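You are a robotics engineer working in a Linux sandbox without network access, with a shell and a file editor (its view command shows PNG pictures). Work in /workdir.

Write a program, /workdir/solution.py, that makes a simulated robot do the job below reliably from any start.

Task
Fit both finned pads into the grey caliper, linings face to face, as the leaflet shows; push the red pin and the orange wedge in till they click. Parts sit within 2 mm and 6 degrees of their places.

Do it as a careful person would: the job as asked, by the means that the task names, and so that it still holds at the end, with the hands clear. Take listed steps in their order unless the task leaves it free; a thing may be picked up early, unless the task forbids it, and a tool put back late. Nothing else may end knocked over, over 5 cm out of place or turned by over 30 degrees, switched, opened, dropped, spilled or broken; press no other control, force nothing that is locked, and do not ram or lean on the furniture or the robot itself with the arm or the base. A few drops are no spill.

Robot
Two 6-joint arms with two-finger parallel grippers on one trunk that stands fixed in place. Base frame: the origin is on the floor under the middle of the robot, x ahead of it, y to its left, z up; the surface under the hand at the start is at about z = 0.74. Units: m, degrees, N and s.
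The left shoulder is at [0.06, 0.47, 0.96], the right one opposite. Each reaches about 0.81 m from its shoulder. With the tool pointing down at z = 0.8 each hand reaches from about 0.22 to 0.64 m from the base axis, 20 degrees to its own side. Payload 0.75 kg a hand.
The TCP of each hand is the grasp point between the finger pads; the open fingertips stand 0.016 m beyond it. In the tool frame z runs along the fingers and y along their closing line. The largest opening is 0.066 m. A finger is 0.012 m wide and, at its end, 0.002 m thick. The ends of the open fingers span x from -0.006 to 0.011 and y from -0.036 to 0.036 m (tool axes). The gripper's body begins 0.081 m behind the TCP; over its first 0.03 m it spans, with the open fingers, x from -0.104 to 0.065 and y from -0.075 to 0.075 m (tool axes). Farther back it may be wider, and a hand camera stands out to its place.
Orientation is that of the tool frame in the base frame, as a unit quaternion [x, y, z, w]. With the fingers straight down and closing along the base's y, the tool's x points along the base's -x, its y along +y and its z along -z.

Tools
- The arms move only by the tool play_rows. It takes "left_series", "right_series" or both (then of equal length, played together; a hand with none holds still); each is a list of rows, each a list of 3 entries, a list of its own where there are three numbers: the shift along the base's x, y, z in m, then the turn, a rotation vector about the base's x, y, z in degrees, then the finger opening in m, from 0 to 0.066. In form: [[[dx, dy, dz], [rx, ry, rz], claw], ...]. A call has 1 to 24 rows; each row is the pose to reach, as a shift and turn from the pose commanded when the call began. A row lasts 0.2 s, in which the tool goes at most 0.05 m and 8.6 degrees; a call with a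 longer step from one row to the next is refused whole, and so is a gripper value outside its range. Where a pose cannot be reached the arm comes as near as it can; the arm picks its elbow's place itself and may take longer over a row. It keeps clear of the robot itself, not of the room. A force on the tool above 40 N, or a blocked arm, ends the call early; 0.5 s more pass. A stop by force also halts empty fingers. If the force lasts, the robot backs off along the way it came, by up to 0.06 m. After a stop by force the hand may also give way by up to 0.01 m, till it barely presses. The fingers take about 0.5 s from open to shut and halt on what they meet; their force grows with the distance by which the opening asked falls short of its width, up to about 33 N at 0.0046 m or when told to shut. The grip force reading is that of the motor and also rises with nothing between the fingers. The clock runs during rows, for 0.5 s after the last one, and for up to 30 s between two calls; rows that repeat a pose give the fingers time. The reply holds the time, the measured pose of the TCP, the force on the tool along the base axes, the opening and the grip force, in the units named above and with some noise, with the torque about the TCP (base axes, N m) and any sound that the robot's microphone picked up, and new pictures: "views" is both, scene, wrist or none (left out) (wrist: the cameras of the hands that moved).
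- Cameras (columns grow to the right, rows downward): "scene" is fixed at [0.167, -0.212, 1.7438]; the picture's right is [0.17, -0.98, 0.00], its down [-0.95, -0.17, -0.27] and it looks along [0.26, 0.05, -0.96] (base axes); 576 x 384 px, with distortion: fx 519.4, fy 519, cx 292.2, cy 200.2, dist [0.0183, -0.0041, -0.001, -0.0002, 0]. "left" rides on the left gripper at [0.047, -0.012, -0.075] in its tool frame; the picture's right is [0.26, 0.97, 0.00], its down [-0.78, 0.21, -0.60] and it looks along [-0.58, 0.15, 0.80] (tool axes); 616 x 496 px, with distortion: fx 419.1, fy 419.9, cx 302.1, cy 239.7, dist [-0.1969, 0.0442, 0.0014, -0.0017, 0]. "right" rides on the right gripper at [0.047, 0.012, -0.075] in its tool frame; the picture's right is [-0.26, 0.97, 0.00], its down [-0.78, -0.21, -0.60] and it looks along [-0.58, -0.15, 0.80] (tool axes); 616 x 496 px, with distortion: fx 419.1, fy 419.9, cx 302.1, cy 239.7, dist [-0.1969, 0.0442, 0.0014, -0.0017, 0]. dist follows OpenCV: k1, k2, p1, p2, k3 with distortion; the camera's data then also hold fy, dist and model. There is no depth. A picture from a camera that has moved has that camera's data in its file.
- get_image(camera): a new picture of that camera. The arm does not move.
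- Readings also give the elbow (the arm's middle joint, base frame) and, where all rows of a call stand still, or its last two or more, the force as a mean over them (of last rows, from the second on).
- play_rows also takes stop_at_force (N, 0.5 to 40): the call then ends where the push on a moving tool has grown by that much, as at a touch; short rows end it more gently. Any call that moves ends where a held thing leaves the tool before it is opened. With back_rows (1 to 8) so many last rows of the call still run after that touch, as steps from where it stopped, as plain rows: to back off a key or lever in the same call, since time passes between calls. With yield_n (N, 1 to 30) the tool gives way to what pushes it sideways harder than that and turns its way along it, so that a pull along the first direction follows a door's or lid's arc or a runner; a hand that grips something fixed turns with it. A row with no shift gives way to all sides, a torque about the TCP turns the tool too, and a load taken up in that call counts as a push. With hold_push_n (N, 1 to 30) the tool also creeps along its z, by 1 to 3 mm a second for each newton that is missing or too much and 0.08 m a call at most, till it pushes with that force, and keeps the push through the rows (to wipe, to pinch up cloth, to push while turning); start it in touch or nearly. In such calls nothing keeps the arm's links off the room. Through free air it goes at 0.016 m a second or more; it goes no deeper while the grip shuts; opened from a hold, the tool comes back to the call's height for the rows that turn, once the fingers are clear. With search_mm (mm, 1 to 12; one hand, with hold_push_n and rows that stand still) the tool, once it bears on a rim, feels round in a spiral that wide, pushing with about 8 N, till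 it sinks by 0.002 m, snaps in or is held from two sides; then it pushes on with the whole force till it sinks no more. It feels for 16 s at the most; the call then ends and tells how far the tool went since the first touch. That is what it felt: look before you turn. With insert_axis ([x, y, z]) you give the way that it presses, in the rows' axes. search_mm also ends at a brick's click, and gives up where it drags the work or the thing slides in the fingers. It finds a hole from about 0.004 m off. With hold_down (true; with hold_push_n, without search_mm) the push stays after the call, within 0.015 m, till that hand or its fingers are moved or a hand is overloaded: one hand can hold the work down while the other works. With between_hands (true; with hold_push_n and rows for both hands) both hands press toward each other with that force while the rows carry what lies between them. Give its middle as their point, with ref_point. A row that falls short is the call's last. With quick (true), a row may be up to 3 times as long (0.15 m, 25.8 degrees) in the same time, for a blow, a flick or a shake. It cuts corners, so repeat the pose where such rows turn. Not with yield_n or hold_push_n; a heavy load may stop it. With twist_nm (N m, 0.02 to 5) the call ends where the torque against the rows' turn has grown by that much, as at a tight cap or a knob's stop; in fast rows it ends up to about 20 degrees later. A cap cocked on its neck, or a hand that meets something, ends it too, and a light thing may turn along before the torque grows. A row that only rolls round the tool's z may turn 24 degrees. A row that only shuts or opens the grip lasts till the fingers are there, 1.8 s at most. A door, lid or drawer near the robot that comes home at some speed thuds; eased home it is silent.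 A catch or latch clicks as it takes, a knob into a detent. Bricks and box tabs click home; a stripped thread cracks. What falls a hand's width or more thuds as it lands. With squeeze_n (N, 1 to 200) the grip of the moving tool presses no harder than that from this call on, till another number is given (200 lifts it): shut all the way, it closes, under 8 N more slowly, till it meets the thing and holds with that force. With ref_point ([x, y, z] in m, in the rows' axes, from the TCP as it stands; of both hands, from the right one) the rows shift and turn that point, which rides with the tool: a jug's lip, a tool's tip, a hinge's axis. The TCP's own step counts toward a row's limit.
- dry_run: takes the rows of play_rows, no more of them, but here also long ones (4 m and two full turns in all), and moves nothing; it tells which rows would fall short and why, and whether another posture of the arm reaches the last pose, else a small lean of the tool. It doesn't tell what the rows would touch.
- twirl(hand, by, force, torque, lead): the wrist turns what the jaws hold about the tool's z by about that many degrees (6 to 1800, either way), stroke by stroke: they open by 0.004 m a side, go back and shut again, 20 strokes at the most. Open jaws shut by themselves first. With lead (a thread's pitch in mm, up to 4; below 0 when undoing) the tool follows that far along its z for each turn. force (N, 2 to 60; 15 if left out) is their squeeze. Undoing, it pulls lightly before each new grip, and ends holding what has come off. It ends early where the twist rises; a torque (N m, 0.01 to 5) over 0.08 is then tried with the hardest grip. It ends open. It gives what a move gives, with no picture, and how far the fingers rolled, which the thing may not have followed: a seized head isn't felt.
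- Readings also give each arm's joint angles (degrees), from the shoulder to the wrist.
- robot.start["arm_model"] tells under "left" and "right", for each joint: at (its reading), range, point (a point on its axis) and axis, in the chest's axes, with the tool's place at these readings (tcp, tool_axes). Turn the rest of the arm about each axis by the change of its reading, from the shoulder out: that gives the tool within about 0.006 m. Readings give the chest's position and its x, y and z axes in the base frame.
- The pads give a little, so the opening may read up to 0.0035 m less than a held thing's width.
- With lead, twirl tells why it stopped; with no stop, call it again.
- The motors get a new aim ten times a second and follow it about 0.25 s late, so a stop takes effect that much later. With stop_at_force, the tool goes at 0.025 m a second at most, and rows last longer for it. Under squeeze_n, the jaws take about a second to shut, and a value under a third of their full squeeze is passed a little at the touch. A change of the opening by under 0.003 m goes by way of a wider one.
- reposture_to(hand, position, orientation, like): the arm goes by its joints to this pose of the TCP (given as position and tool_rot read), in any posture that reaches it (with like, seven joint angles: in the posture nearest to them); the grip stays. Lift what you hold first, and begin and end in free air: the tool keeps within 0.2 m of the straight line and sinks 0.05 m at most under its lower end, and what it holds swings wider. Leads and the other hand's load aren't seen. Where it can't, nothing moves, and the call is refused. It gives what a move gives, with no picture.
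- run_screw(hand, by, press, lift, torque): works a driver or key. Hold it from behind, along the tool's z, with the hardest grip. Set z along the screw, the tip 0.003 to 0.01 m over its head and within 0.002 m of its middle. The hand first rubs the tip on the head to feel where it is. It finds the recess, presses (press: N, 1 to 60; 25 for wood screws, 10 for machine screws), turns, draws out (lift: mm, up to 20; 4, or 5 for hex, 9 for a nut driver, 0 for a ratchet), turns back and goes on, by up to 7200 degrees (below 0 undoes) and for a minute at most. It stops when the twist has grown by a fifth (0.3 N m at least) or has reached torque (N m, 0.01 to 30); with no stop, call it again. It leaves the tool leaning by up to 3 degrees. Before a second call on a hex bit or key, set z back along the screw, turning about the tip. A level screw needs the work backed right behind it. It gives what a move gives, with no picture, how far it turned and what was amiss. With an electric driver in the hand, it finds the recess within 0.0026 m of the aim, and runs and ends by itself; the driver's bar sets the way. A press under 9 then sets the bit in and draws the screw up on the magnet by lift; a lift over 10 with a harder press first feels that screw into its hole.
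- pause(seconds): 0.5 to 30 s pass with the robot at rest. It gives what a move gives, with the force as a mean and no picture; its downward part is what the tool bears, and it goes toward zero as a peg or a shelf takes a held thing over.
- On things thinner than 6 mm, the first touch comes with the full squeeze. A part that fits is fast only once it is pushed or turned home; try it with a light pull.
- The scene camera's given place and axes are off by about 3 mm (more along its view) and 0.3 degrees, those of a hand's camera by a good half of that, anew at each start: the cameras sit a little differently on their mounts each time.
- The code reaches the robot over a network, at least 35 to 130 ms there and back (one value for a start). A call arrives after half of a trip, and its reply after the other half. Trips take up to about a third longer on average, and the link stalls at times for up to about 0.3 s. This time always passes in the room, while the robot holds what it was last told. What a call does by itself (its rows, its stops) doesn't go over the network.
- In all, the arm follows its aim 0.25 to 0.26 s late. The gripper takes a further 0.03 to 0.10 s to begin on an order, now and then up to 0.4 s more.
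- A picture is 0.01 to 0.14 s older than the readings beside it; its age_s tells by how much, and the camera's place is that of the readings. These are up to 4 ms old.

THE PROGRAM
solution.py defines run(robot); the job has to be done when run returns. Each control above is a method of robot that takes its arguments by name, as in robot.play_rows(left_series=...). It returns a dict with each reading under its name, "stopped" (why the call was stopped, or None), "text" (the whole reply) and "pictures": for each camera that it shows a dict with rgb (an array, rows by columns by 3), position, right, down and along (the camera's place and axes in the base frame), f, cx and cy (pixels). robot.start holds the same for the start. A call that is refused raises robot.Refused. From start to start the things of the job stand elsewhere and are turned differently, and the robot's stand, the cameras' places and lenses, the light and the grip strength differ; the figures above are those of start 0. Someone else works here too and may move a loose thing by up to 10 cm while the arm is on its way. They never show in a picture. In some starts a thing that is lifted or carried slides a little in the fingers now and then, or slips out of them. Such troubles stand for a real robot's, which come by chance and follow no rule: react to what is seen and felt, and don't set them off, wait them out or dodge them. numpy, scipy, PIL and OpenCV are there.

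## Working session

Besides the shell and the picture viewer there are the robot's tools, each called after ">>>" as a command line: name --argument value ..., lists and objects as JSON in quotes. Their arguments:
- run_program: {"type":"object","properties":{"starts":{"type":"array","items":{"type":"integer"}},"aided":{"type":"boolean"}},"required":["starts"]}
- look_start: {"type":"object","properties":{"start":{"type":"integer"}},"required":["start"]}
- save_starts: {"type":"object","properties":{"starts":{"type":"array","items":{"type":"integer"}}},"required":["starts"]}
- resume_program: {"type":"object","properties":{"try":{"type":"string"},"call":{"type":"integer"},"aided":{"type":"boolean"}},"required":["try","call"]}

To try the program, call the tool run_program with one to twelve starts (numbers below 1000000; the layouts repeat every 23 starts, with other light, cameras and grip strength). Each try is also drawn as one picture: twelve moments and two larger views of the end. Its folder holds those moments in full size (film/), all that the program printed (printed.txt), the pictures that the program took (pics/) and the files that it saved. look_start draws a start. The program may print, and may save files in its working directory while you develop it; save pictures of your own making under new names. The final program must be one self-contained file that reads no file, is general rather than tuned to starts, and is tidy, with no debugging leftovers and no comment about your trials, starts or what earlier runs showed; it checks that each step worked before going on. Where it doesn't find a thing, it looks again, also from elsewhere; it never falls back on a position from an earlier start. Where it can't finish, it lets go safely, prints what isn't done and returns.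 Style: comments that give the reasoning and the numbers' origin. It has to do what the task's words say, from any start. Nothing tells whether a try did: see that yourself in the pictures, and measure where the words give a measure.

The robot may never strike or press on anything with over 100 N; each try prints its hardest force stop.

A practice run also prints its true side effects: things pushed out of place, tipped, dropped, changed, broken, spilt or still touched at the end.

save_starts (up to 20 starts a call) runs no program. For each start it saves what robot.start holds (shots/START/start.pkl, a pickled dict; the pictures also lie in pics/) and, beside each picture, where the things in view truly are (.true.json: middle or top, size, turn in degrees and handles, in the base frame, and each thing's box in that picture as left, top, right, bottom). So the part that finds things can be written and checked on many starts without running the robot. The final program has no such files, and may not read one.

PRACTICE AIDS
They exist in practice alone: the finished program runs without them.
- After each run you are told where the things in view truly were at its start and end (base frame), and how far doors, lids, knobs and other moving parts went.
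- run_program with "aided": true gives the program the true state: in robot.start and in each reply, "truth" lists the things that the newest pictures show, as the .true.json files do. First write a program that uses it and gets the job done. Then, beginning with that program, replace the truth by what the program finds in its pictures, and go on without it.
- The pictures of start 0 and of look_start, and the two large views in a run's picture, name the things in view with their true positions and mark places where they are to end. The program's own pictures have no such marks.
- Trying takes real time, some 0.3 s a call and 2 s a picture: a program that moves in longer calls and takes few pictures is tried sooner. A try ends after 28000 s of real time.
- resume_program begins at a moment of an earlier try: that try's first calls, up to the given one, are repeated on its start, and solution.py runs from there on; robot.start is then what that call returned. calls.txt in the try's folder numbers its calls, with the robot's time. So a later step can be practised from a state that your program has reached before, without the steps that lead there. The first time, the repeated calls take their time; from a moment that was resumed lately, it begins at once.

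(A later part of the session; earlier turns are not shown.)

```bash
cd /workdir && cat src/10* src/20* src/40*
```

```text
import contextlib
import functools
import heapq
import itertools
import re

import cv2
import numpy as np
from scipy.linalg import block_diag
from scipy.spatial import ConvexHull
from scipy.spatial.transform import Rotation

# ---------------------------------------------------------------- geometry
# Millimetres and degrees throughout; a pose is a 4 x 4 matrix.

BENCH = 740.0
X, Y, Z = np.eye(3)


def norm(v):
    return float(np.linalg.norm(v))


def unit(v):
    v = np.asarray(v, float)
    return v / np.maximum(np.linalg.norm(v, axis=-1, keepdims=True), 1e-12)


def rx(a):
    c, s = np.cos(np.radians(a)), np.sin(np.radians(a))
    return np.array([[1, 0, 0], [0, c, -s], [0, s, c]])


def ry(a):
    c, s = np.cos(np.radians(a)), np.sin(np.radians(a))
    return np.array([[c, 0, s], [0, 1, 0], [-s, 0, c]])


def rz(a):
    c, s = np.cos(np.radians(a)), np.sin(np.radians(a))
    return np.array([[c, -s, 0], [s, c, 0], [0, 0, 1]])


def turn(vector):
    return cv2.Rodrigues(np.radians(np.asarray(vector, float)))[0]


def rotvec(R):
    return Rotation.from_matrix(R[:3, :3]).as_rotvec(degrees=True)


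def angle(a, b):
    return float(np.degrees(np.arccos(np.clip(unit(a) @ unit(b), -1, 1))))


def heading(v):
    return float(np.degrees(np.arctan2(v[1], v[0])))


def pose(R=None, p=None):
    T = np.eye(4)
    if R is not None:
        T[:3, :3] = R
    if p is not None:
        T[:3, 3] = p
    return T


def shift(p):
    return pose(None, p)


def inv(T):
    return pose(T[:3, :3].T, -T[:3, :3].T @ T[:3, 3])


def place(T, points):
    return np.asarray(points, float) @ T[:3, :3].T + T[:3, 3]


def nudged(T, step):
    """T shifted by step[:3] and turned about its own origin by step[3:] (outer axes)."""
    return pose(turn(step[3:]) @ T[:3, :3], T[:3, 3] + step[:3])


def gap(A, B):
    """The step that nudges B to A."""
    return np.r_[A[:3, 3] - B[:3, 3], rotvec(A[:3, :3] @ B[:3, :3].T)]


def spread(shifts, turns, T=None):
    """Covariance of a pose known to so many mm and degrees, the turns about T's axes if given."""
    axes = np.eye(6) if T is None else block_diag(np.eye(3), T[:3, :3])
    return axes @ np.diag(np.r_[np.ones(3) * shifts, np.ones(3) * turns] ** 2) @ axes.T


def about(doubt, T, point):
    """The covariance of T if the turns of this doubt go about a point given in T's axes."""
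    carry = np.eye(6)
    carry[:3, 3:] = np.radians(np.cross(T[:3, :3] @ point, np.eye(3))).T
    return carry @ doubt @ carry.T


def box(xs, ys, zs):
    return np.array(list(itertools.product(xs, ys, zs)), float)


def prism(axis, outline, ends):
    """An outline in the two other axes (in x, y, z order), drawn out along an axis."""
    return np.vstack([np.insert(np.asarray(outline, float), axis, e, axis=1) for e in ends])


def circle(a, b, radius, corners=16):
    t = (np.arange(corners) + 0.5) * 2 * np.pi / corners
    return np.c_[a + radius * np.cos(t), b + radius * np.sin(t)]


def rounded(half_a, half_b, radius):
    t = np.radians([0, 22.5, 45, 67.5, 90])
    arc = np.c_[half_a - radius + radius * np.cos(t), half_b - radius + radius * np.sin(t)]
    return np.vstack([arc * s for s in ([1, 1], [1, -1], [-1, 1], [-1, -1])])


def mirrored(points, axis=0):
    points = np.asarray(points, float)
    twin = points.copy()
    twin[:, axis] *= -1
    return np.vstack([points, twin])


# How a solid stands out from whatever lies behind it. GREY says no more than that it isn't warm.
PLAIN, DARK, BRIGHT, WARM, GREY = range(5)


class Shape:
    """A rigid thing as convex solids, each (corner points, tone), with marks along their edges."""

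    def __init__(self, solids, spacing):
        self.corners = np.vstack([points for points, _ in solids])
        hulls = [ConvexHull(points) for points, _ in solids]
        faces = [h.equations[np.unique(h.equations.round(3), axis=0, return_index=True)[1]]
                 for h in hulls]
        self.faces = np.vstack(faces).astype(np.float32)
        self.first_face = np.cumsum([0] + [len(f) for f in faces[:-1]])
        self.low, self.high = self.corners.min(0), self.corners.max(0)
        self.middle, self.size = (self.low + self.high) / 2, float((self.high - self.low).max())
        self.radius = float(np.linalg.norm(self.corners - self.middle, axis=1).max())
        self._mark_edges(hulls, [tone for _, tone in solids], spacing)
        self._mark_faces(hulls, [tone for _, tone in solids], 2 * spacing)
        self.probes = np.vstack([self.corners, self.points])

    def _mark_edges(self, hulls, tones, spacing):
        marks, offset, run = [], 0, 0.0
        for number, (hull, tone) in enumerate(zip(hulls, tones)):
            for f, (triangle, others) in enumerate(zip(hull.simplices, hull.neighbors)):
                for k, g in enumerate(others):
                    n1, n2 = hull.equations[f, :3], hull.equations[g, :3]
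                    if g < f or n1 @ n2 > 0.999:
                        continue
                    a, b = np.delete(triangle, k) + offset
                    run += norm(self.corners[a] - self.corners[b]) / spacing
                    count, run = int(run), run % 1
                    marks += [(a, b, (i + 0.5) / count, number, tone, *n1, *n2) for i in range(count)]
            offset += len(hull.points)
        marks = np.array(marks)
        a, b = self.corners[marks[:, 0].astype(int)], self.corners[marks[:, 1].astype(int)]
        points, n1, n2 = a + (b - a) * marks[:, 2:3], marks[:, 5:8], marks[:, 8:11]
        # An edge shows nothing where it is buried, or where one of its faces runs on flush.
        keep = self.distance(points + 0.05 * unit(n1 + n2)) > 0
        for n, other in ((n1, n2), (n2, n1)):
            beyond = points + 0.3 * unit(other - n * np.sum(n * other, 1, keepdims=True))
            keep &= (self.distance(beyond - 0.03 * n) > 0) | (self.distance(beyond + 0.03 * n) < 0)
        self.marks = marks[keep]
        self.points, self.along = points[keep], unit(b - a)[keep]
        self.n1, self.n2, self.tone = n1[keep], n2[keep], marks[keep, 4].astype(int)
        # The way into the slit that an edge borders, if any, as between two fins.
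        self.slit = sum(n * (self.distance(self.points + 3 * n - 0.3 * other) < 0)[:, None] * (self.tone == DARK)[:, None]
                        for n, other in ((self.n1, self.n2), (self.n2, self.n1)))
        self.sharp = (np.sum(self.n1 * self.n2, 1) < np.cos(np.radians(35))) & (self.tone != DARK) | self.slit.any(1)

    def _mark_faces(self, hulls, tones, spacing):
        spots, dice = [], np.random.default_rng(0)
        for hull, tone in zip(hulls, tones):
            for triangle, face in zip(hull.points[hull.simplices], hull.equations):
                count = int(norm(np.cross(*(triangle[1:] - triangle[0]))) / 2 / spacing ** 2 + dice.random())
                spots += [(*(mix @ triangle + 0.15 * face[:3]), *face[:3], tone)
                          for mix in dice.dirichlet([1, 1, 1], count)]
        spots = np.array(spots)
        spots = spots[self.distance(spots[:, :3]) > 0.1]
        self.spots, self.spot_normal, self.spot_tone = spots[:, :3], spots[:, 3:6], spots[:, 6].astype(int)

    def _heights(self, points):
        return np.asarray(points, np.float32) @ self.faces[:, :3].T + self.faces[:, 3]

    def distance(self, points):
        """How far points lie outside at least; below zero inside."""
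        return np.maximum.reduceat(self._heights(points), self.first_face, axis=1).min(1)

    def hides(self, points, eye):
        """Which points the shape hides from the eye; those on its own skin count as outside."""
        aside = np.linalg.norm(np.cross(self.middle - eye, unit(points - eye)), axis=1)
        if not np.any(aside < self.radius):
            return np.zeros(len(points), bool)
        start, end = self._heights(points) + 0.04, self._heights(eye) + 0.04
        fall = start - end
        fall[fall == 0] = 1e-9
        cut = start / fall
        enter = np.maximum.reduceat(np.where(fall > 0, cut, 0), self.first_face, axis=1)
        leave = np.minimum.reduceat(np.where(fall < 0, cut, 1), self.first_face, axis=1)
        return (np.maximum(enter, 0) < np.minimum(leave, 1)).any(1)

    def edges_seen(self, eye, most):
        """Up to so many marks that the eye sees, and which of them lie on a solid's outline."""
        sight = eye - self.points
        front1, front2 = np.sum(self.n1 * sight, 1) > 0, np.sum(self.n2 * sight, 1) > 0
        index = np.flatnonzero((front1 != front2) | (front1 & front2 & self.sharp))
        index = index[::len(index) // most + 1]
        index = index[~self.hides(self.points[index], eye)]
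        return index, (front1 != front2)[index]


def apart(a, A, b, B, enough):
    """How far the shapes a and b lie apart at the poses A and B, counted up to enough."""
    to_b = inv(B) @ A
    middle = place(to_b, a.middle)
    if norm(middle - np.clip(middle, b.low, b.high)) > a.radius + enough:
        return enough
    for one, other, T in ((a, b, to_b), (b, a, inv(to_b))):
        points = place(T, one.probes)
        points = points[np.all((points > other.low - enough) & (points < other.high + enough), 1)]
        if len(points):
            enough = min(enough, float(other.distance(points).min()))
    return enough


# ---------------------------------------------------------------- the parts
# All sizes are measured off the parts in close pictures.


def caliper_solids():
    """Origin on the bench under the slot, x along the slot, the pin's bushing towards -y."""
    solids = [(prism(2, rounded(65, 35, 8.3), (1.5, 7.5)), DARK),
              (box((-44.5, 44.5), (-9.6, 9.6), (7.5, 45.5)), PLAIN),
              (box((-18.4, 18.4), (-6.5, 6.5), (71.5, 73.5)), PLAIN),
              (prism(1, circle(0, 97, 4.5), (-20, -23)), PLAIN)]
    solids += [(prism(2, circle(x, y, 4.65, 12), (7.5, 10.6)), BRIGHT) for x in (-54, 54) for y in (-24, 24)]
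    end = [prism(2, circle(37, 0, 7.6, 12), (45.5, 74.6)),  # post
           prism(2, np.vstack([circle(37, 0, 9.2), [(26, 9), (26, -9)]]), (74.6, 82.3)),  # ear
           prism(2, circle(37, 0, 4.25, 12), (82.3, 88)),  # bolt
           mirrored([(18.4, 20, 101.5), (18.4, 20, 71.5), (22, 17, 101.5), (27, 15, 93.5), (27, 15, 71.5)], 1),
           mirrored([(18.4, 2, 101.5), (16, 2, 101.5), (18.4, 3.35, 99.4), (14.6, 3.35, 99.4),
                     (18.4, 3.35, 71.5), (14.6, 3.35, 71.5)], 1),  # rib between the two pockets
           prism(1, circle(23.7, 79.5, 3, 12), (-12, -19.5))]  # screw
    wall = prism(0, [(6.5, 101.5), (20, 101.5), (20, 71.5), (5.7, 71.5), (5.7, 99.5)], (-18.4, 18.4))
    cap = prism(1, circle(0, 81.6, 9.5, 24), (20, 22.3))
    for side in (1, -1):
        solids += [(points * [side, 1, 1], PLAIN) for points in end]
        solids += [(wall * [1, side, 1], PLAIN), (cap * [1, side, 1], WARM)]
    return solids


def holder_solids(x, y, half_length, half_width):
    """Four wooden walls, 5 thick, round an upright slot."""
    walls = [box((-half_length - 5, half_length + 5), (half_width, half_width + 5), (11.5, 24.2)),
             box((half_length, half_length + 5), (-half_width, half_width), (11.5, 24.2))]
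    return [(wall * [side, side, 1] + [x, y, 0], PLAIN) for wall in walls for side in (1, -1)]


def finger_solids(opening):
    """Both fingers in the tool's axes. Their inner faces lean 5.6 degrees, so the tips grip."""
    sections = [((-1.75, 8.25), (-0.05, 1.6), 16.4), ((-20.2, 18.2), (5.05, 25), -35), ((-23.75, 20.15), (6.05, 25), -45)]
    blade = np.vstack([box(xs, ys, (z,)) for xs, ys, z in sections])
    heel = prism(1, np.vstack([circle(16, -51.3, 11.7), [(-23.75, -45), (-28, -55), (-22, -63)]]), (6, 25))
    return [((points + [0, opening / 2, 0]) * [1, side, 1], DARK) for points in (blade, heel) for side in (1, -1)]


CALIPER = Shape(caliper_solids(), 1.5)

# Origin in the middle of the lower edge, x across, y towards the lining, z up to the fins.
PAD = Shape([(prism(1, mirrored([(16, 0), (18, 3), (18, 13.9), (14.1, 17.2)]), (-0.75, 0.75)), WARM),
             (box((-9, 9), (-0.75, 0.75), (17.2, 27.65)), WARM),
             (np.vstack([box((-14.1, 14.1), (0.75,), (0.1, 15.2)), box((-13.2, 13.2), (3.2,), (1.9, 14.6))]), GREY),
             (prism(1, circle(0, 21.6, 2.06, 12), (-0.85, 0.85)), PLAIN),
             (box((-14, 14), (-1.4, 0.85), (27.65, 39)), DARK)]
            + [(box((x - 1, x + 1), (-7.8, -1.4), (27.65, 39)), DARK) for x in np.linspace(-13, 13, 7)], 1.0)

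# Origin at the back of the head, y towards the point.
PIN = Shape([(prism(1, circle(0, 0, 3.9), (0, 8.8)), WARM),
             (np.vstack([prism(1, circle(0, 0, 1.35, 12), (8.8, 47.8)), [0, 50, 0]]), GREY)], 0.8)

# Origin between the tips of the fork, x across, z up to the tab.
WEDGE = Shape([(box((-12, -1.9), (-1.35, 1.35), (0, 20.5)), WARM),
               (box((1.9, 12), (-1.35, 1.35), (0, 20.5)), WARM),
               (box((-12, 12), (-1.35, 1.35), (20.5, 23)), WARM),
               (prism(1, mirrored([(18, 22.3), (18, 26), (13.1, 38.3)]), (-1.35, 1.35)), WARM),
               (prism(1, rounded(13.6, 8.05, 4.1) + [0, 46.35], (-2.5, 2.5)), WARM)], 1.0)

PAD_BOARD = Shape([(prism(2, rounded(39.8, 54.7, 6), (1.3, 11.5)), WARM)]
                  + holder_solids(0, -23.7, 18.7, 2.3) + holder_solids(0, 26.2, 18.7, 2.3), 2.5)

PIN_BOARD = Shape([(prism(2, rounded(64.7, 54.7, 6), (1.3, 11.5)), WARM)] + holder_solids(34.8, 0, 12.4, 1.5)
                  + [(prism(1, [(-35, 11.5), (-35, 24.8), (x, 28.6), (x, 11.5)], (y - 2, y + 2)), PLAIN)
                     for x in (-41, -29) for y in (-8.4, 20)], 2.5)

# The leaflet's card leans back; origin in the middle of its foot.
LEAFLET = Shape([(prism(1, [(0, 0), (186, 265), (193, 265), (193, 0)], (-210, 210)), BRIGHT)], 15)

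# In the caliper's axes, what only has to be kept clear of: the bench, the caliper's bleed nipple
# and hose fitting, and the room that the neighbouring jobs take up on both sides.
SURROUNDINGS = [Shape([(box((-260, 600), (-900, 900), (-40, 0)), PLAIN)], 200),
                Shape([(box((21, 45), (9, 27), (85, 112.5)), PLAIN)], 2.5),
                Shape([(box((-200, 400), (-900, -275), (0, 32)), PLAIN),
                       (box((-200, 400), (-900, -430), (0, 80)), PLAIN),
                       (box((-5, 400), (-900, -300), (0, 80)), PLAIN),
                       (box((-160, 400), (315, 900), (0, 50)), PLAIN),
                       (box((40, 400), (310, 900), (0, 170)), PLAIN)], 100)]

TIPS = np.array([3.25, 0, 16.4])  # the middle of the fingertips in the tool's axes
FINGER = Shape(finger_solids(0)[::2], 2.0)
# Rail, camera, body, motor and wrist, in the tool's axes.
HAND = Shape([(box((-31, 31), (-75, 75), (-111, -70)), PLAIN), (box((31, 65), (-25, 25), (-111, -66)), PLAIN),
              (box((-32, 32), (-32, 32), (-160, -111)), PLAIN), (box((-104, -31), (-27, 27), (-145, -88)), PLAIN),
              (box((-45, 45), (-45, 45), (-240, -160)), PLAIN)], 10)


def grounded(shape, turns, yaws):
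    """Poses in which a shape, so turned and then yawed, touches level ground with its middle over the origin."""
    turns = [rz(yaw) @ R for R in turns for yaw in yaws]
    return [pose(R, [*-(R @ shape.middle)[:2], -(shape.corners @ R[2]).min()]) for R in turns]


def stances(shape, tilts, yaws):
    return grounded(shape, map(rx, tilts), yaws)
# ---------------------------------------------------------------- what is known, and how well


class Unknown:
    """Six numbers of the filter: a pose, or one value for each joint."""

    def __init__(self, value, first):
        self.value, self.rows = value, slice(first, first + 6)

    def moved(self, step):
        return nudged(self.value, step) if self.value.ndim == 2 else self.value + step


class Belief:
    """One Kalman filter over the arms' errors and the things' poses.

    Every picture of a thing that stands still thus also calibrates the arm that took it."""

    def __init__(self):
        self.unknowns, self.doubt = [], np.zeros((0, 0))

    def add(self, value, doubt):
        self.unknowns.append(Unknown(value, len(self.doubt)))
        self.doubt = block_diag(self.doubt, doubt)
        return self.unknowns[-1]

    def loosen(self, unknown, doubt):
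        self.doubt[unknown.rows, unknown.rows] += doubt

    def reset(self, unknown, value):
        unknown.value = value
        self.doubt[unknown.rows] = self.doubt[:, unknown.rows] = 0

    def expect(self, function, unknowns):
        """A pose that depends on these unknowns, and its slopes by all numbers of the filter."""
        value, slopes = function(), np.zeros((6, len(self.doubt)))
        for unknown in unknowns:
            kept = unknown.value
            for k, step in enumerate(0.01 * np.eye(6)):
                unknown.value = unknown.moved(step)
                slopes[:, unknown.rows.start + k] = gap(function(), value) / 0.01
                unknown.value = kept
        return value, slopes

    def learn(self, function, unknowns, fit, floor):
        """Take in what a fit adds to its prior. Repeated, since first errors reach ten degrees."""
        noise = np.linalg.inv(fit.firm - fit.prior + 1e-5 * np.eye(6))
        held_back = noise @ fit.prior @ gap(fit.at, function())
        values, step = [unknown.value for unknown in self.unknowns], np.zeros(len(self.doubt))
        for _ in range(3):
            expected, slopes = self.expect(function, unknowns)
            total = slopes @ self.doubt @ slopes.T + floor + noise
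            gain = np.linalg.solve(total, slopes @ self.doubt).T
            step = gain @ (gap(fit.at, expected) + held_back + slopes @ step)
            for unknown, value in zip(self.unknowns, values):
                unknown.value = value
                unknown.value = unknown.moved(step[unknown.rows])
        self.doubt -= gain @ total @ gain.T
        self.doubt = (self.doubt + self.doubt.T) / 2
```

```bash
cd /workdir && cat src/50* src/60*
```

```text
# ---------------------------------------------------------------- the arms
# Links and joint ranges are those of robot.start["arm_model"].

UPPER_ARM, FOREARM, WRIST = np.array([60.0, 0, 300]), 300.0, 199.7
# A few degrees inside the ranges, and clear of the straight elbow (11.3) and straight wrist (0).
JOINTS_LOW = np.array([-100, -60, 27, -130, 12, -171])
JOINTS_HIGH = np.array([100, 66, 160, 130, 122, 171])
STIFFNESS = np.array([140, 265, 227, 78, 37, 10])  # N m a radian: torque readings over the joints' lag
WIDE = 66.0
# The robot cuts a move short where these balls round a hand meet its own body, whose front edge
# lies at this x and z from a shoulder; both are mapped with dry_run.
BALLS = np.array([(2, 33, -6), (2, -33, -6), (-4, 20, -72), (-4, -20, -72), (-88, 0, -116), (0, 0, -165)])
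RADII = np.array([29, 29, 62, 62, 35, 60])
BEAM = np.array([108, -136])


class Trouble(Exception):
    """A step did not go as planned."""


class Stopped(Trouble):
    """The robot ended a move early."""


def links(q):
    """The joints' axes, points on them and the tool's pose, all from the shoulder."""
    upper = rz(q[0]) @ ry(q[1])
    fore = upper @ ry(q[2])
    rolled = fore @ rz(q[3])
    hand = rolled @ ry(q[4]) @ rz(q[5])
    elbow = upper @ UPPER_ARM
    wrist = elbow + FOREARM * fore[:, 2]
    axes = np.array([Z, upper[:, 1], upper[:, 1], fore[:, 2], rolled[:, 1], hand[:, 2]])
    return axes, np.array([0 * Z, 0 * Z, elbow, wrist, wrist, wrist]), pose(hand, wrist + WRIST * hand[:, 2])


def forward(q):
    return links(q)[2]


def jacobian(q):
    axes, points, tool = links(q)
    return np.c_[np.radians(np.cross(axes, tool[:3, 3] - points)), axes].T


def backward(T):
    """Joint angles for a tool pose, elbow up; out of reach, the arm points at it."""
    wrist, upper = T[:3, 3] - WRIST * T[:3, 2], norm(UPPER_ARM)
    bend = np.arccos(np.clip((wrist @ wrist - upper ** 2 - FOREARM ** 2) / (2 * upper * FOREARM), -1, 1))
    lean = np.arctan2(norm(wrist[:2]), wrist[2]) - np.arctan2(FOREARM * np.sin(bend), upper + FOREARM * np.cos(bend))
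    crank = np.arctan2(UPPER_ARM[0], UPPER_ARM[2])
    M = (rz(heading(wrist)) @ ry(np.degrees(lean + bend))).T @ T[:3, :3]
    return np.r_[heading(wrist), np.degrees([lean - crank, bend + crank, np.arctan2(M[1, 2], M[0, 2]),
                                             np.arccos(np.clip(M[2, 2], -1, 1)), np.arctan2(M[2, 1], -M[2, 0])])]


def dead_band(q):
    """Middle and half width of the range of command less angle in which each joint sticks.

    Fitted to resting readings; both grow with the lever on which the hand's weight acts."""
    axes, points, tool = links(q)
    lever = np.cross(place(tool, [0, 0, -100]) - points, axes)[:, 2] / 100
    return (np.array([0, 0.3, -0.38, 0, 0, 0]) - lever * [0, 0.354, 0, 0.57, 0.36, 0],
            np.array([0.12, 0.19, 0.36, 0.11, 0.16, 0.15]) + np.abs(lever) * [0, 0.185, 0, 0, 0, 0])


def yielding(q, force):
    """By how much the commands must lead the joints for the tool to push with this force."""
    return np.degrees(np.degrees(force @ jacobian(q)[:3]) / 1000 / STIFFNESS)


def allowed(q, grace=0.01):
    """Whether a posture lies within the joints' ranges and off the beam across the robot's front."""
    if np.abs(q - np.clip(q, JOINTS_LOW, JOINTS_HIGH)).max() > grace:
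        return False
    beyond = np.maximum(place(forward(q), BALLS)[:, ::2] - BEAM, 0)
    return np.all(np.hypot(*beyond.T) > RADII + 5 - grace)


def hands_clear(A, B):
    """Whether the robot lets its two hands stand at these poses."""
    return np.all(np.linalg.norm(place(A, BALLS)[:, None] - place(B, BALLS), axis=2) > RADII[:, None] + RADII)


def between(q, goal, mm, degrees):
    """Postures from q (left out) to the goal, with the tool's steps no longer than this."""
    tools = [forward(q + (goal - q) * t) for t in np.linspace(0, 1, 7)]
    steps = np.array([gap(a, b) for a, b in zip(tools, tools[1:])]).reshape(-1, 2, 3)
    count = int(6 * (np.linalg.norm(steps, axis=2) / [mm, degrees]).max()) + 1
    return [q + (goal - q) * (k + 1) / count for k in range(count)]


def hand_bodies(T, opening):
    fingers = [(FINGER, T @ np.diag([1, side, 1, 1]) @ shift([0, opening / 2, 0])) for side in (1, -1)]
    return fingers + [(HAND, T)]


class Arm:
    """An arm whose true pose is reckoned from its readings and whose friction is allowed for."""

    def __init__(self, robot, name, belief, sounds):
        self.robot, self.name, self.belief, self.sounds = robot, name, belief, sounds
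        self.side = 1 if name == "left" else -1
        self.shoulder = np.array([60.0, 470 * self.side, 960])
        # The tool lies off its reading as if each joint, the wrist's above all, had a false
        # zero and the shoulder stood a little elsewhere; the slack takes up the small rest.
        self.base = belief.add(shift(self.shoulder), spread((5, 4, 1.5), 0.2))
        self.zeros = belief.add(np.zeros(6), spread((0.5, 0.25, 0.3), (2.5, 2, 2.5)))
        self.slack = belief.add(pose(), spread(0.25, 0.08))
        self.unknowns = [self.base, self.zeros, self.slack]
        self.mount = pose(rz(90 - 14.87 * self.side) @ rx(-36.7) @ ry(-0.07 * self.side), [47, -12.3 * self.side, -75.4])
        self.opening, self.squeeze = WIDE, 200
        self.lag = np.zeros((2, 6))  # what the dead band's lower and upper edge have proved to be off
        self.other = None
        self._read(robot.start)
        self.command = self.last_seen = self.q
        # High over its own side of the bench, out of the other arm's way.
        self.parked = self.nearest(pose(ry(180), [300, 340 * self.side, 1030]))

    def _read(self, reply):
        q = np.array(reply[self.name + "_joint angles"])[[0, 1, 3, 4, 5, 6]]
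        q *= [-self.side, 1, 1, -self.side, 1, -self.side]
        read = pose(Rotation.from_quat(reply[self.name + "_tool_rot"]).as_matrix(),
                    1000 * np.array(reply[self.name + "_position"]) - self.shoulder)
        # Angles and pose are both rounded; together they tell more than either.
        rows = np.vstack([jacobian(q), 1.5 * np.eye(6)])
        self.q = q + np.linalg.lstsq(rows, np.r_[gap(read, forward(q)), np.zeros(6)], rcond=None)[0]
        self.width = 1000 * reply[self.name + "_width"]

    def _note(self, reply):
        self._read(reply)
        self.other._read(reply)
        for heard in re.findall("heard:.*", reply["text"]):
            self.sounds += re.findall("click|snap|pop", heard)

    def tool(self, q):
        return self.base.value @ forward(q + self.zeros.value) @ self.slack.value

    @property
    def at(self):
        return self.tool(self.q)

    @property
    def bodies(self):
        return hand_bodies(self.at, self.width)

    def angles(self, T):
        """The readings at which the tool truly is at T."""
        return backward(inv(self.base.value) @ T @ inv(self.slack.value)) - self.zeros.value

    def nearest(self, T):
        return np.clip(self.angles(T), JOINTS_LOW, JOINTS_HIGH)

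    def solve(self, T):
        q = self.angles(T)
        return q if allowed(q) else None

    def _play(self, commands, **options):
        """Send joint commands as rows of at most 50 mm and 8.6 degrees, under half a turn to a call."""
        commands = [c for a, b in zip([self.command] + commands, commands) for c in between(a, b, 45, 8)]
        while commands:
            batch, commands = commands[:21], commands[21:]
            steps = [gap(forward(c), forward(self.command)) for c in batch]
            rows = [[(s[:3] / 1000).tolist(), s[3:].tolist(), self.opening / 1000] for s in steps]
            try:
                reply = self.robot.play_rows(**{self.name + "_series": rows}, squeeze_n=self.squeeze, **options)
            except self.robot.Refused as refusal:
                raise Trouble(f"a move of the {self.name} arm was refused: {refusal}")
            self._note(reply)
            self.command = batch[-1]
            if reply["stopped"] or "out of reach" in reply["text"]:
                self.assign(self._aim(self.q, 0))
                raise Stopped(str(reply["stopped"] or f"the {self.name} arm fell short").split(";")[0])
        return reply

    def assign(self, command):
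        """Rows count from a command that no reading shows; a move to a given pose makes it known."""
        T = shift(self.shoulder) @ forward(command)
        try:
            reply = self.robot.reposture_to(hand=self.name, position=(T[:3, 3] / 1000).tolist(),
                                            orientation=Rotation.from_matrix(T[:3, :3]).as_quat().tolist())
            self._note(reply)
            self.command = self.q if reply["stopped"] else command
        except self.robot.Refused:
            self.command = self.q  # off by no more than the lag, which the next moves correct

    def _aim(self, q, way):
        """The command that takes each joint to q going this way (-1..1); 0 holds it at rest."""
        middle, half = dead_band(q)
        return q + middle + way * half + (self.lag[0] * (1 - way) + self.lag[1] * (1 + way)) / 2

    def follow(self, path, force=None):
        """Go through these postures, pushing with a force; with none, what is missed corrects the lag."""
        before = self.q
        least = 0.1 / np.maximum(np.linalg.norm(jacobian(before)[:3], axis=0), 1)
        needed = np.abs(np.array(path) - before).max(0) > least
        path = [np.where(needed, q, before) for q in path]
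        ways = np.sign(np.diff([before] + path, axis=0))
        # Crossing the dead bands first makes the joints set off together.
        taut = ways[0] * np.maximum(1 - 0.25 / dead_band(before)[1], 0)
        steps = [(before, taut)] * 2 + [*zip(path, ways), (path[-1], ways[-1])]
        self._play([self._aim(q, way) + (0 if force is None else yielding(q, force)) for q, way in steps])
        miss = (path[-1] - self.q) * needed
        if force is None:
            self.lag += np.clip(miss, -0.5, 0.5) * [0.3 - 0.06 * ways[-1], 0.3 + 0.06 * ways[-1]]

    def line(self, T, pace, solve):
        """Postures along the straight way to T, so many mm apart."""
        step = gap(T, self.at)
        count = int(max(norm(step[:3]), 2 * norm(step[3:])) / pace) + 1
        return [solve(nudged(self.at, step * (k + 1) / count)) for k in range(count)]

    def glide(self, T, pace=6, force=None):
        """Go straight to T; such corrections may use up most of the margins that plans keep."""
        path = self.line(T, pace, self.angles)
        if not all(allowed(q, 3) for q in path):
            raise Trouble(f"the {self.name} arm does not reach {T[:3, 3].round()}")
        self.follow(path, force)

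    def settle(self, T, within=0.8):
        """Go to T and correct until the readings agree; each move lands about 0.5 mm astray."""
        for _ in range(7):
            miss = gap(T, self.at)
            if norm(miss[:3] / within) < 1 and norm(miss[3:]) < 1:
                break
            self.glide(T, min(norm(miss) / 2.5, 6))

    def rest(self, rows=1, **options):
        """Hold still with the commands in the middle of the dead bands, where nothing creeps."""
        return self._play([self._aim(self.q, 0)] * rows, **options)

    def grip(self, opening, squeeze=200):
        self.opening, self.squeeze = opening, squeeze
        self.rest(3)

    def camera(self, q):
        return self.tool(q) @ self.mount

    def picture(self):
        view = View(self.rest(views="wrist")["pictures"][self.name])
        view.arm, view.q, view.width = self, self.q, self.width
        view.screens = self.other.bodies
        return view

    def take_up(self, view):
        """Make a view ready for the filter; the farther the arm has gone, the newer its slack."""
        view.at = self.camera(view.q)
        view.block(finger_solids(view.width), self.tool(view.q), 4)
        moved = min(np.abs(view.q - self.last_seen).max() / 20, 1)
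        self.belief.loosen(self.slack, spread(0.13, 0.035) * moved)
        self.last_seen = view.q
        return view

    def find_mount(self, views):
        """The camera sits a few mm off its nominal place; the open fingers in its pictures tell how."""
        fingers = Shape([(place(inv(self.mount), points), tone) for points, tone in finger_solids(WIDE)[:2]], 1.0)
        steps = []
        for view in views:
            view.at = pose()
            fits = fits_near(view, fingers, pose(), spread(2.5, 0.15), [])
            steps.append(gap(max(fits, key=lambda fit: fit.merit).at, pose()))
        self.mount = self.mount @ inv(nudged(pose(), np.median(steps, axis=0)))


# ---------------------------------------------------------------- the things and their places


class Thing:
    """Something whose pose the filter keeps, in the room or in the axes of what holds it."""

    def __init__(self, name, shape, stances, blur, belief):
        self.name, self.shape, self.stances, self.belief = name, shape, stances, belief
        self.blur = blur  # by what share its size in a picture may deceive
        self.unknown = belief.add(pose(), spread(1, 1))
        self.holder, self.grip, self.known, self.lost = None, None, False, False

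    @property
    def at(self):
        return (self.holder.at if self.holder else pose()) @ self.unknown.value

    @property
    def middle(self):
        return place(self.at, self.shape.middle)

    @property
    def unknowns(self):
        return [self.unknown] + (self.holder.unknowns if self.holder else [])

    def doubt(self, T, shifts, turns, pivot=None):
        """Covariance of pose T with turns about the thing's own axes; a round pin has no roll to tell."""
        turns = np.multiply(turns, [1, 0.01 if self.shape is PIN else 1, 1])
        return about(spread(shifts, turns, T), T, self.shape.middle if pivot is None else pivot)

    def put(self, T, shifts, turns, holder=None, pivot=None):
        """Begin afresh at pose T in the room."""
        self.holder, self.known, self.lost = holder, True, False
        self.belief.reset(self.unknown, inv(holder.at) @ T if holder else T)
        self.loosen(shifts, turns, pivot)

    def loosen(self, shifts, turns, pivot=None):
        """It may have moved by about so much; the shifts go along its holder's axes."""
        self.belief.loosen(self.unknown, self.doubt(self.unknown.value, shifts, turns, pivot))


class Sight:
    """Finds and tracks the things in the hand cameras' pictures."""

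    # Share of a shape's edges that must show. True fits reach 0.35 to 0.7, false ones 0.25.
    SURE = 0.3
    FAINT = 0.21  # the same where few poses come into question, as in the caliper: false ones reach 0.18

    def __init__(self, belief):
        self.belief = belief
        self.caliper = Thing("caliper", CALIPER, stances(CALIPER, [0], range(-18, 19, 6)), 0.003, belief)
        self.leaflet = Thing("leaflet", LEAFLET, [], 0, belief)
        self.pad_board = Thing("pad board", PAD_BOARD, stances(PAD_BOARD, [0], range(0, 360, 6)), 0.006, belief)
        self.pin_board = Thing("pin board", PIN_BOARD, stances(PIN_BOARD, [0], range(0, 360, 6)), 0.006, belief)
        # A loose pad lies on its fins and its lower edge, or on its lining.
        self.pads = [Thing("pad", PAD, stances(PAD, (76, -96), range(0, 360, 12)), 0.006, belief) for _ in range(2)]
        self.pin = Thing("pin", PIN, stances(PIN, [-3], range(0, 360, 8)), 0.03, belief)
        self.wedge = Thing("wedge", WEDGE, stances(WEDGE, [88.5], range(0, 360, 10)), 0.008, belief)
        self.boards, self.parts = [self.pin_board, self.pad_board], [*self.pads, self.pin, self.wedge]
        self.things = [self.caliper, self.leaflet, *self.boards, *self.parts]

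    def others(self, thing):
        return [(t.shape, t.at) for t in self.things if t.known and t is not thing]

    def see(self, view, thing, starts=()):
        """Fit a thing in a view and learn from it. Gives the fit, or None if it isn't there."""
        arm = view.arm
        view.at = arm.camera(view.q)
        unknowns = list(dict.fromkeys(arm.unknowns + thing.unknowns))

        def apparent():
            return view.at @ inv(arm.camera(view.q)) @ thing.at

        def floor(blur):
            """However sharp the picture, lens and model err by a tenth of a millimetre across the
            line of sight, and by more in what only sizes tell: distance and slant."""
            sight = thing.middle - view.at[:3, 3]
            across = np.eye(3) - np.outer(unit(sight), unit(sight))
            sizes = block_diag(np.outer(sight, sight) * blur ** 2, across * np.degrees(2 * blur - 0.004) ** 2)
            return about(spread(0.1, np.degrees(0.15 / thing.shape.size)) + sizes, expected, thing.shape.middle)

        expected, slopes = self.belief.expect(apparent, unknowns)
        doubt = slopes @ self.belief.doubt @ slopes.T + floor(min(thing.blur, 0.006))
        least, fits = self.FAINT if thing.holder is self.caliper else self.SURE, []

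        def worth(fit):
            step = gap(fit.at, expected)
            return fit.merit / (1 + step @ np.linalg.solve(doubt, step) / 12 ** 2) * (fit.score >= least)

        for width in (2, 5):
            if all(fit.score < 1.4 * self.SURE for fit in fits):
                fits += fits_near(view, thing.shape, expected, width ** 2 * doubt, self.others(thing), starts)
        fit = max(fits, key=worth, default=None)
        if fit is None or fit.score < least:
            return None
        self.belief.learn(apparent, unknowns, fit, floor(thing.blur))
        view.at = arm.camera(view.q)
        return fit

    def candidates(self, view, thing, low, high, height=0):
        """Fits of a thing in any of its stances within an area, the best first."""
        small = thing in self.parts  # these may lie on or lean against the rest
        doubts = (6, 12) if small else (8, (2, 2, 4))
        key = thing.shape, *low, *high, height
        if key not in view.sought:
            raised = [shift(height * Z) @ T for T in thing.stances]
            view.sought[key] = seek(view, thing.shape, raised, low, high, 8 if small else 3)
        fits = [Fit(view, thing.shape, T, thing.doubt(T, *doubts), 6, self.others(thing)) for _, T in view.sought[key]]
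        return sorted(fits, key=lambda fit: -fit.merit)

    def resting(self, thing, fit):
        """Depth is what a picture tells worst: slide a fit along the line of sight till it lies on something."""
        sight = unit(place(fit.at, thing.shape.middle) - fit.view.at[:3, 3])
        grounds = [(SURROUNDINGS[0], self.caliper.at)] + self.others(thing)
        depth = -8.0
        for _ in range(8):
            depth += min(apart(thing.shape, shift(depth * sight) @ fit.at, *ground, 3) for ground in grounds)
        return shift(np.clip(depth, -8, 8) * sight) @ fit.at

    def find_leaflet(self, views):
        """Its foot is the line behind the caliper along which the bench gives way to white paper."""
        along, best = np.arange(-400, 401, 10), 0
        for yaw, x in itertools.product(range(-20, 21), range(55, 190, 2)):
            T = self.caliper.at @ pose(rz(yaw), [x, 0, 0])
            step = np.zeros(len(along))
            for view in views:
                bench, paper = (view.project(place(T, np.c_[along * 0 + dx, along, along * 0])) for dx in (-3, 3))
                rise = np.log((view.colours(paper).sum(1) + 30) / (view.colours(bench).sum(1) + 30))
                step = np.maximum(step, np.minimum(rise, 0.3) * view.is_free(bench) * view.is_free(paper))
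            sums = np.convolve(step, np.ones(42), "same")
            if sums.max() > best:
                best = sums.max()
                self.leaflet.put(T @ shift([0, along[sums.argmax()], 0]), 3, 1)
```

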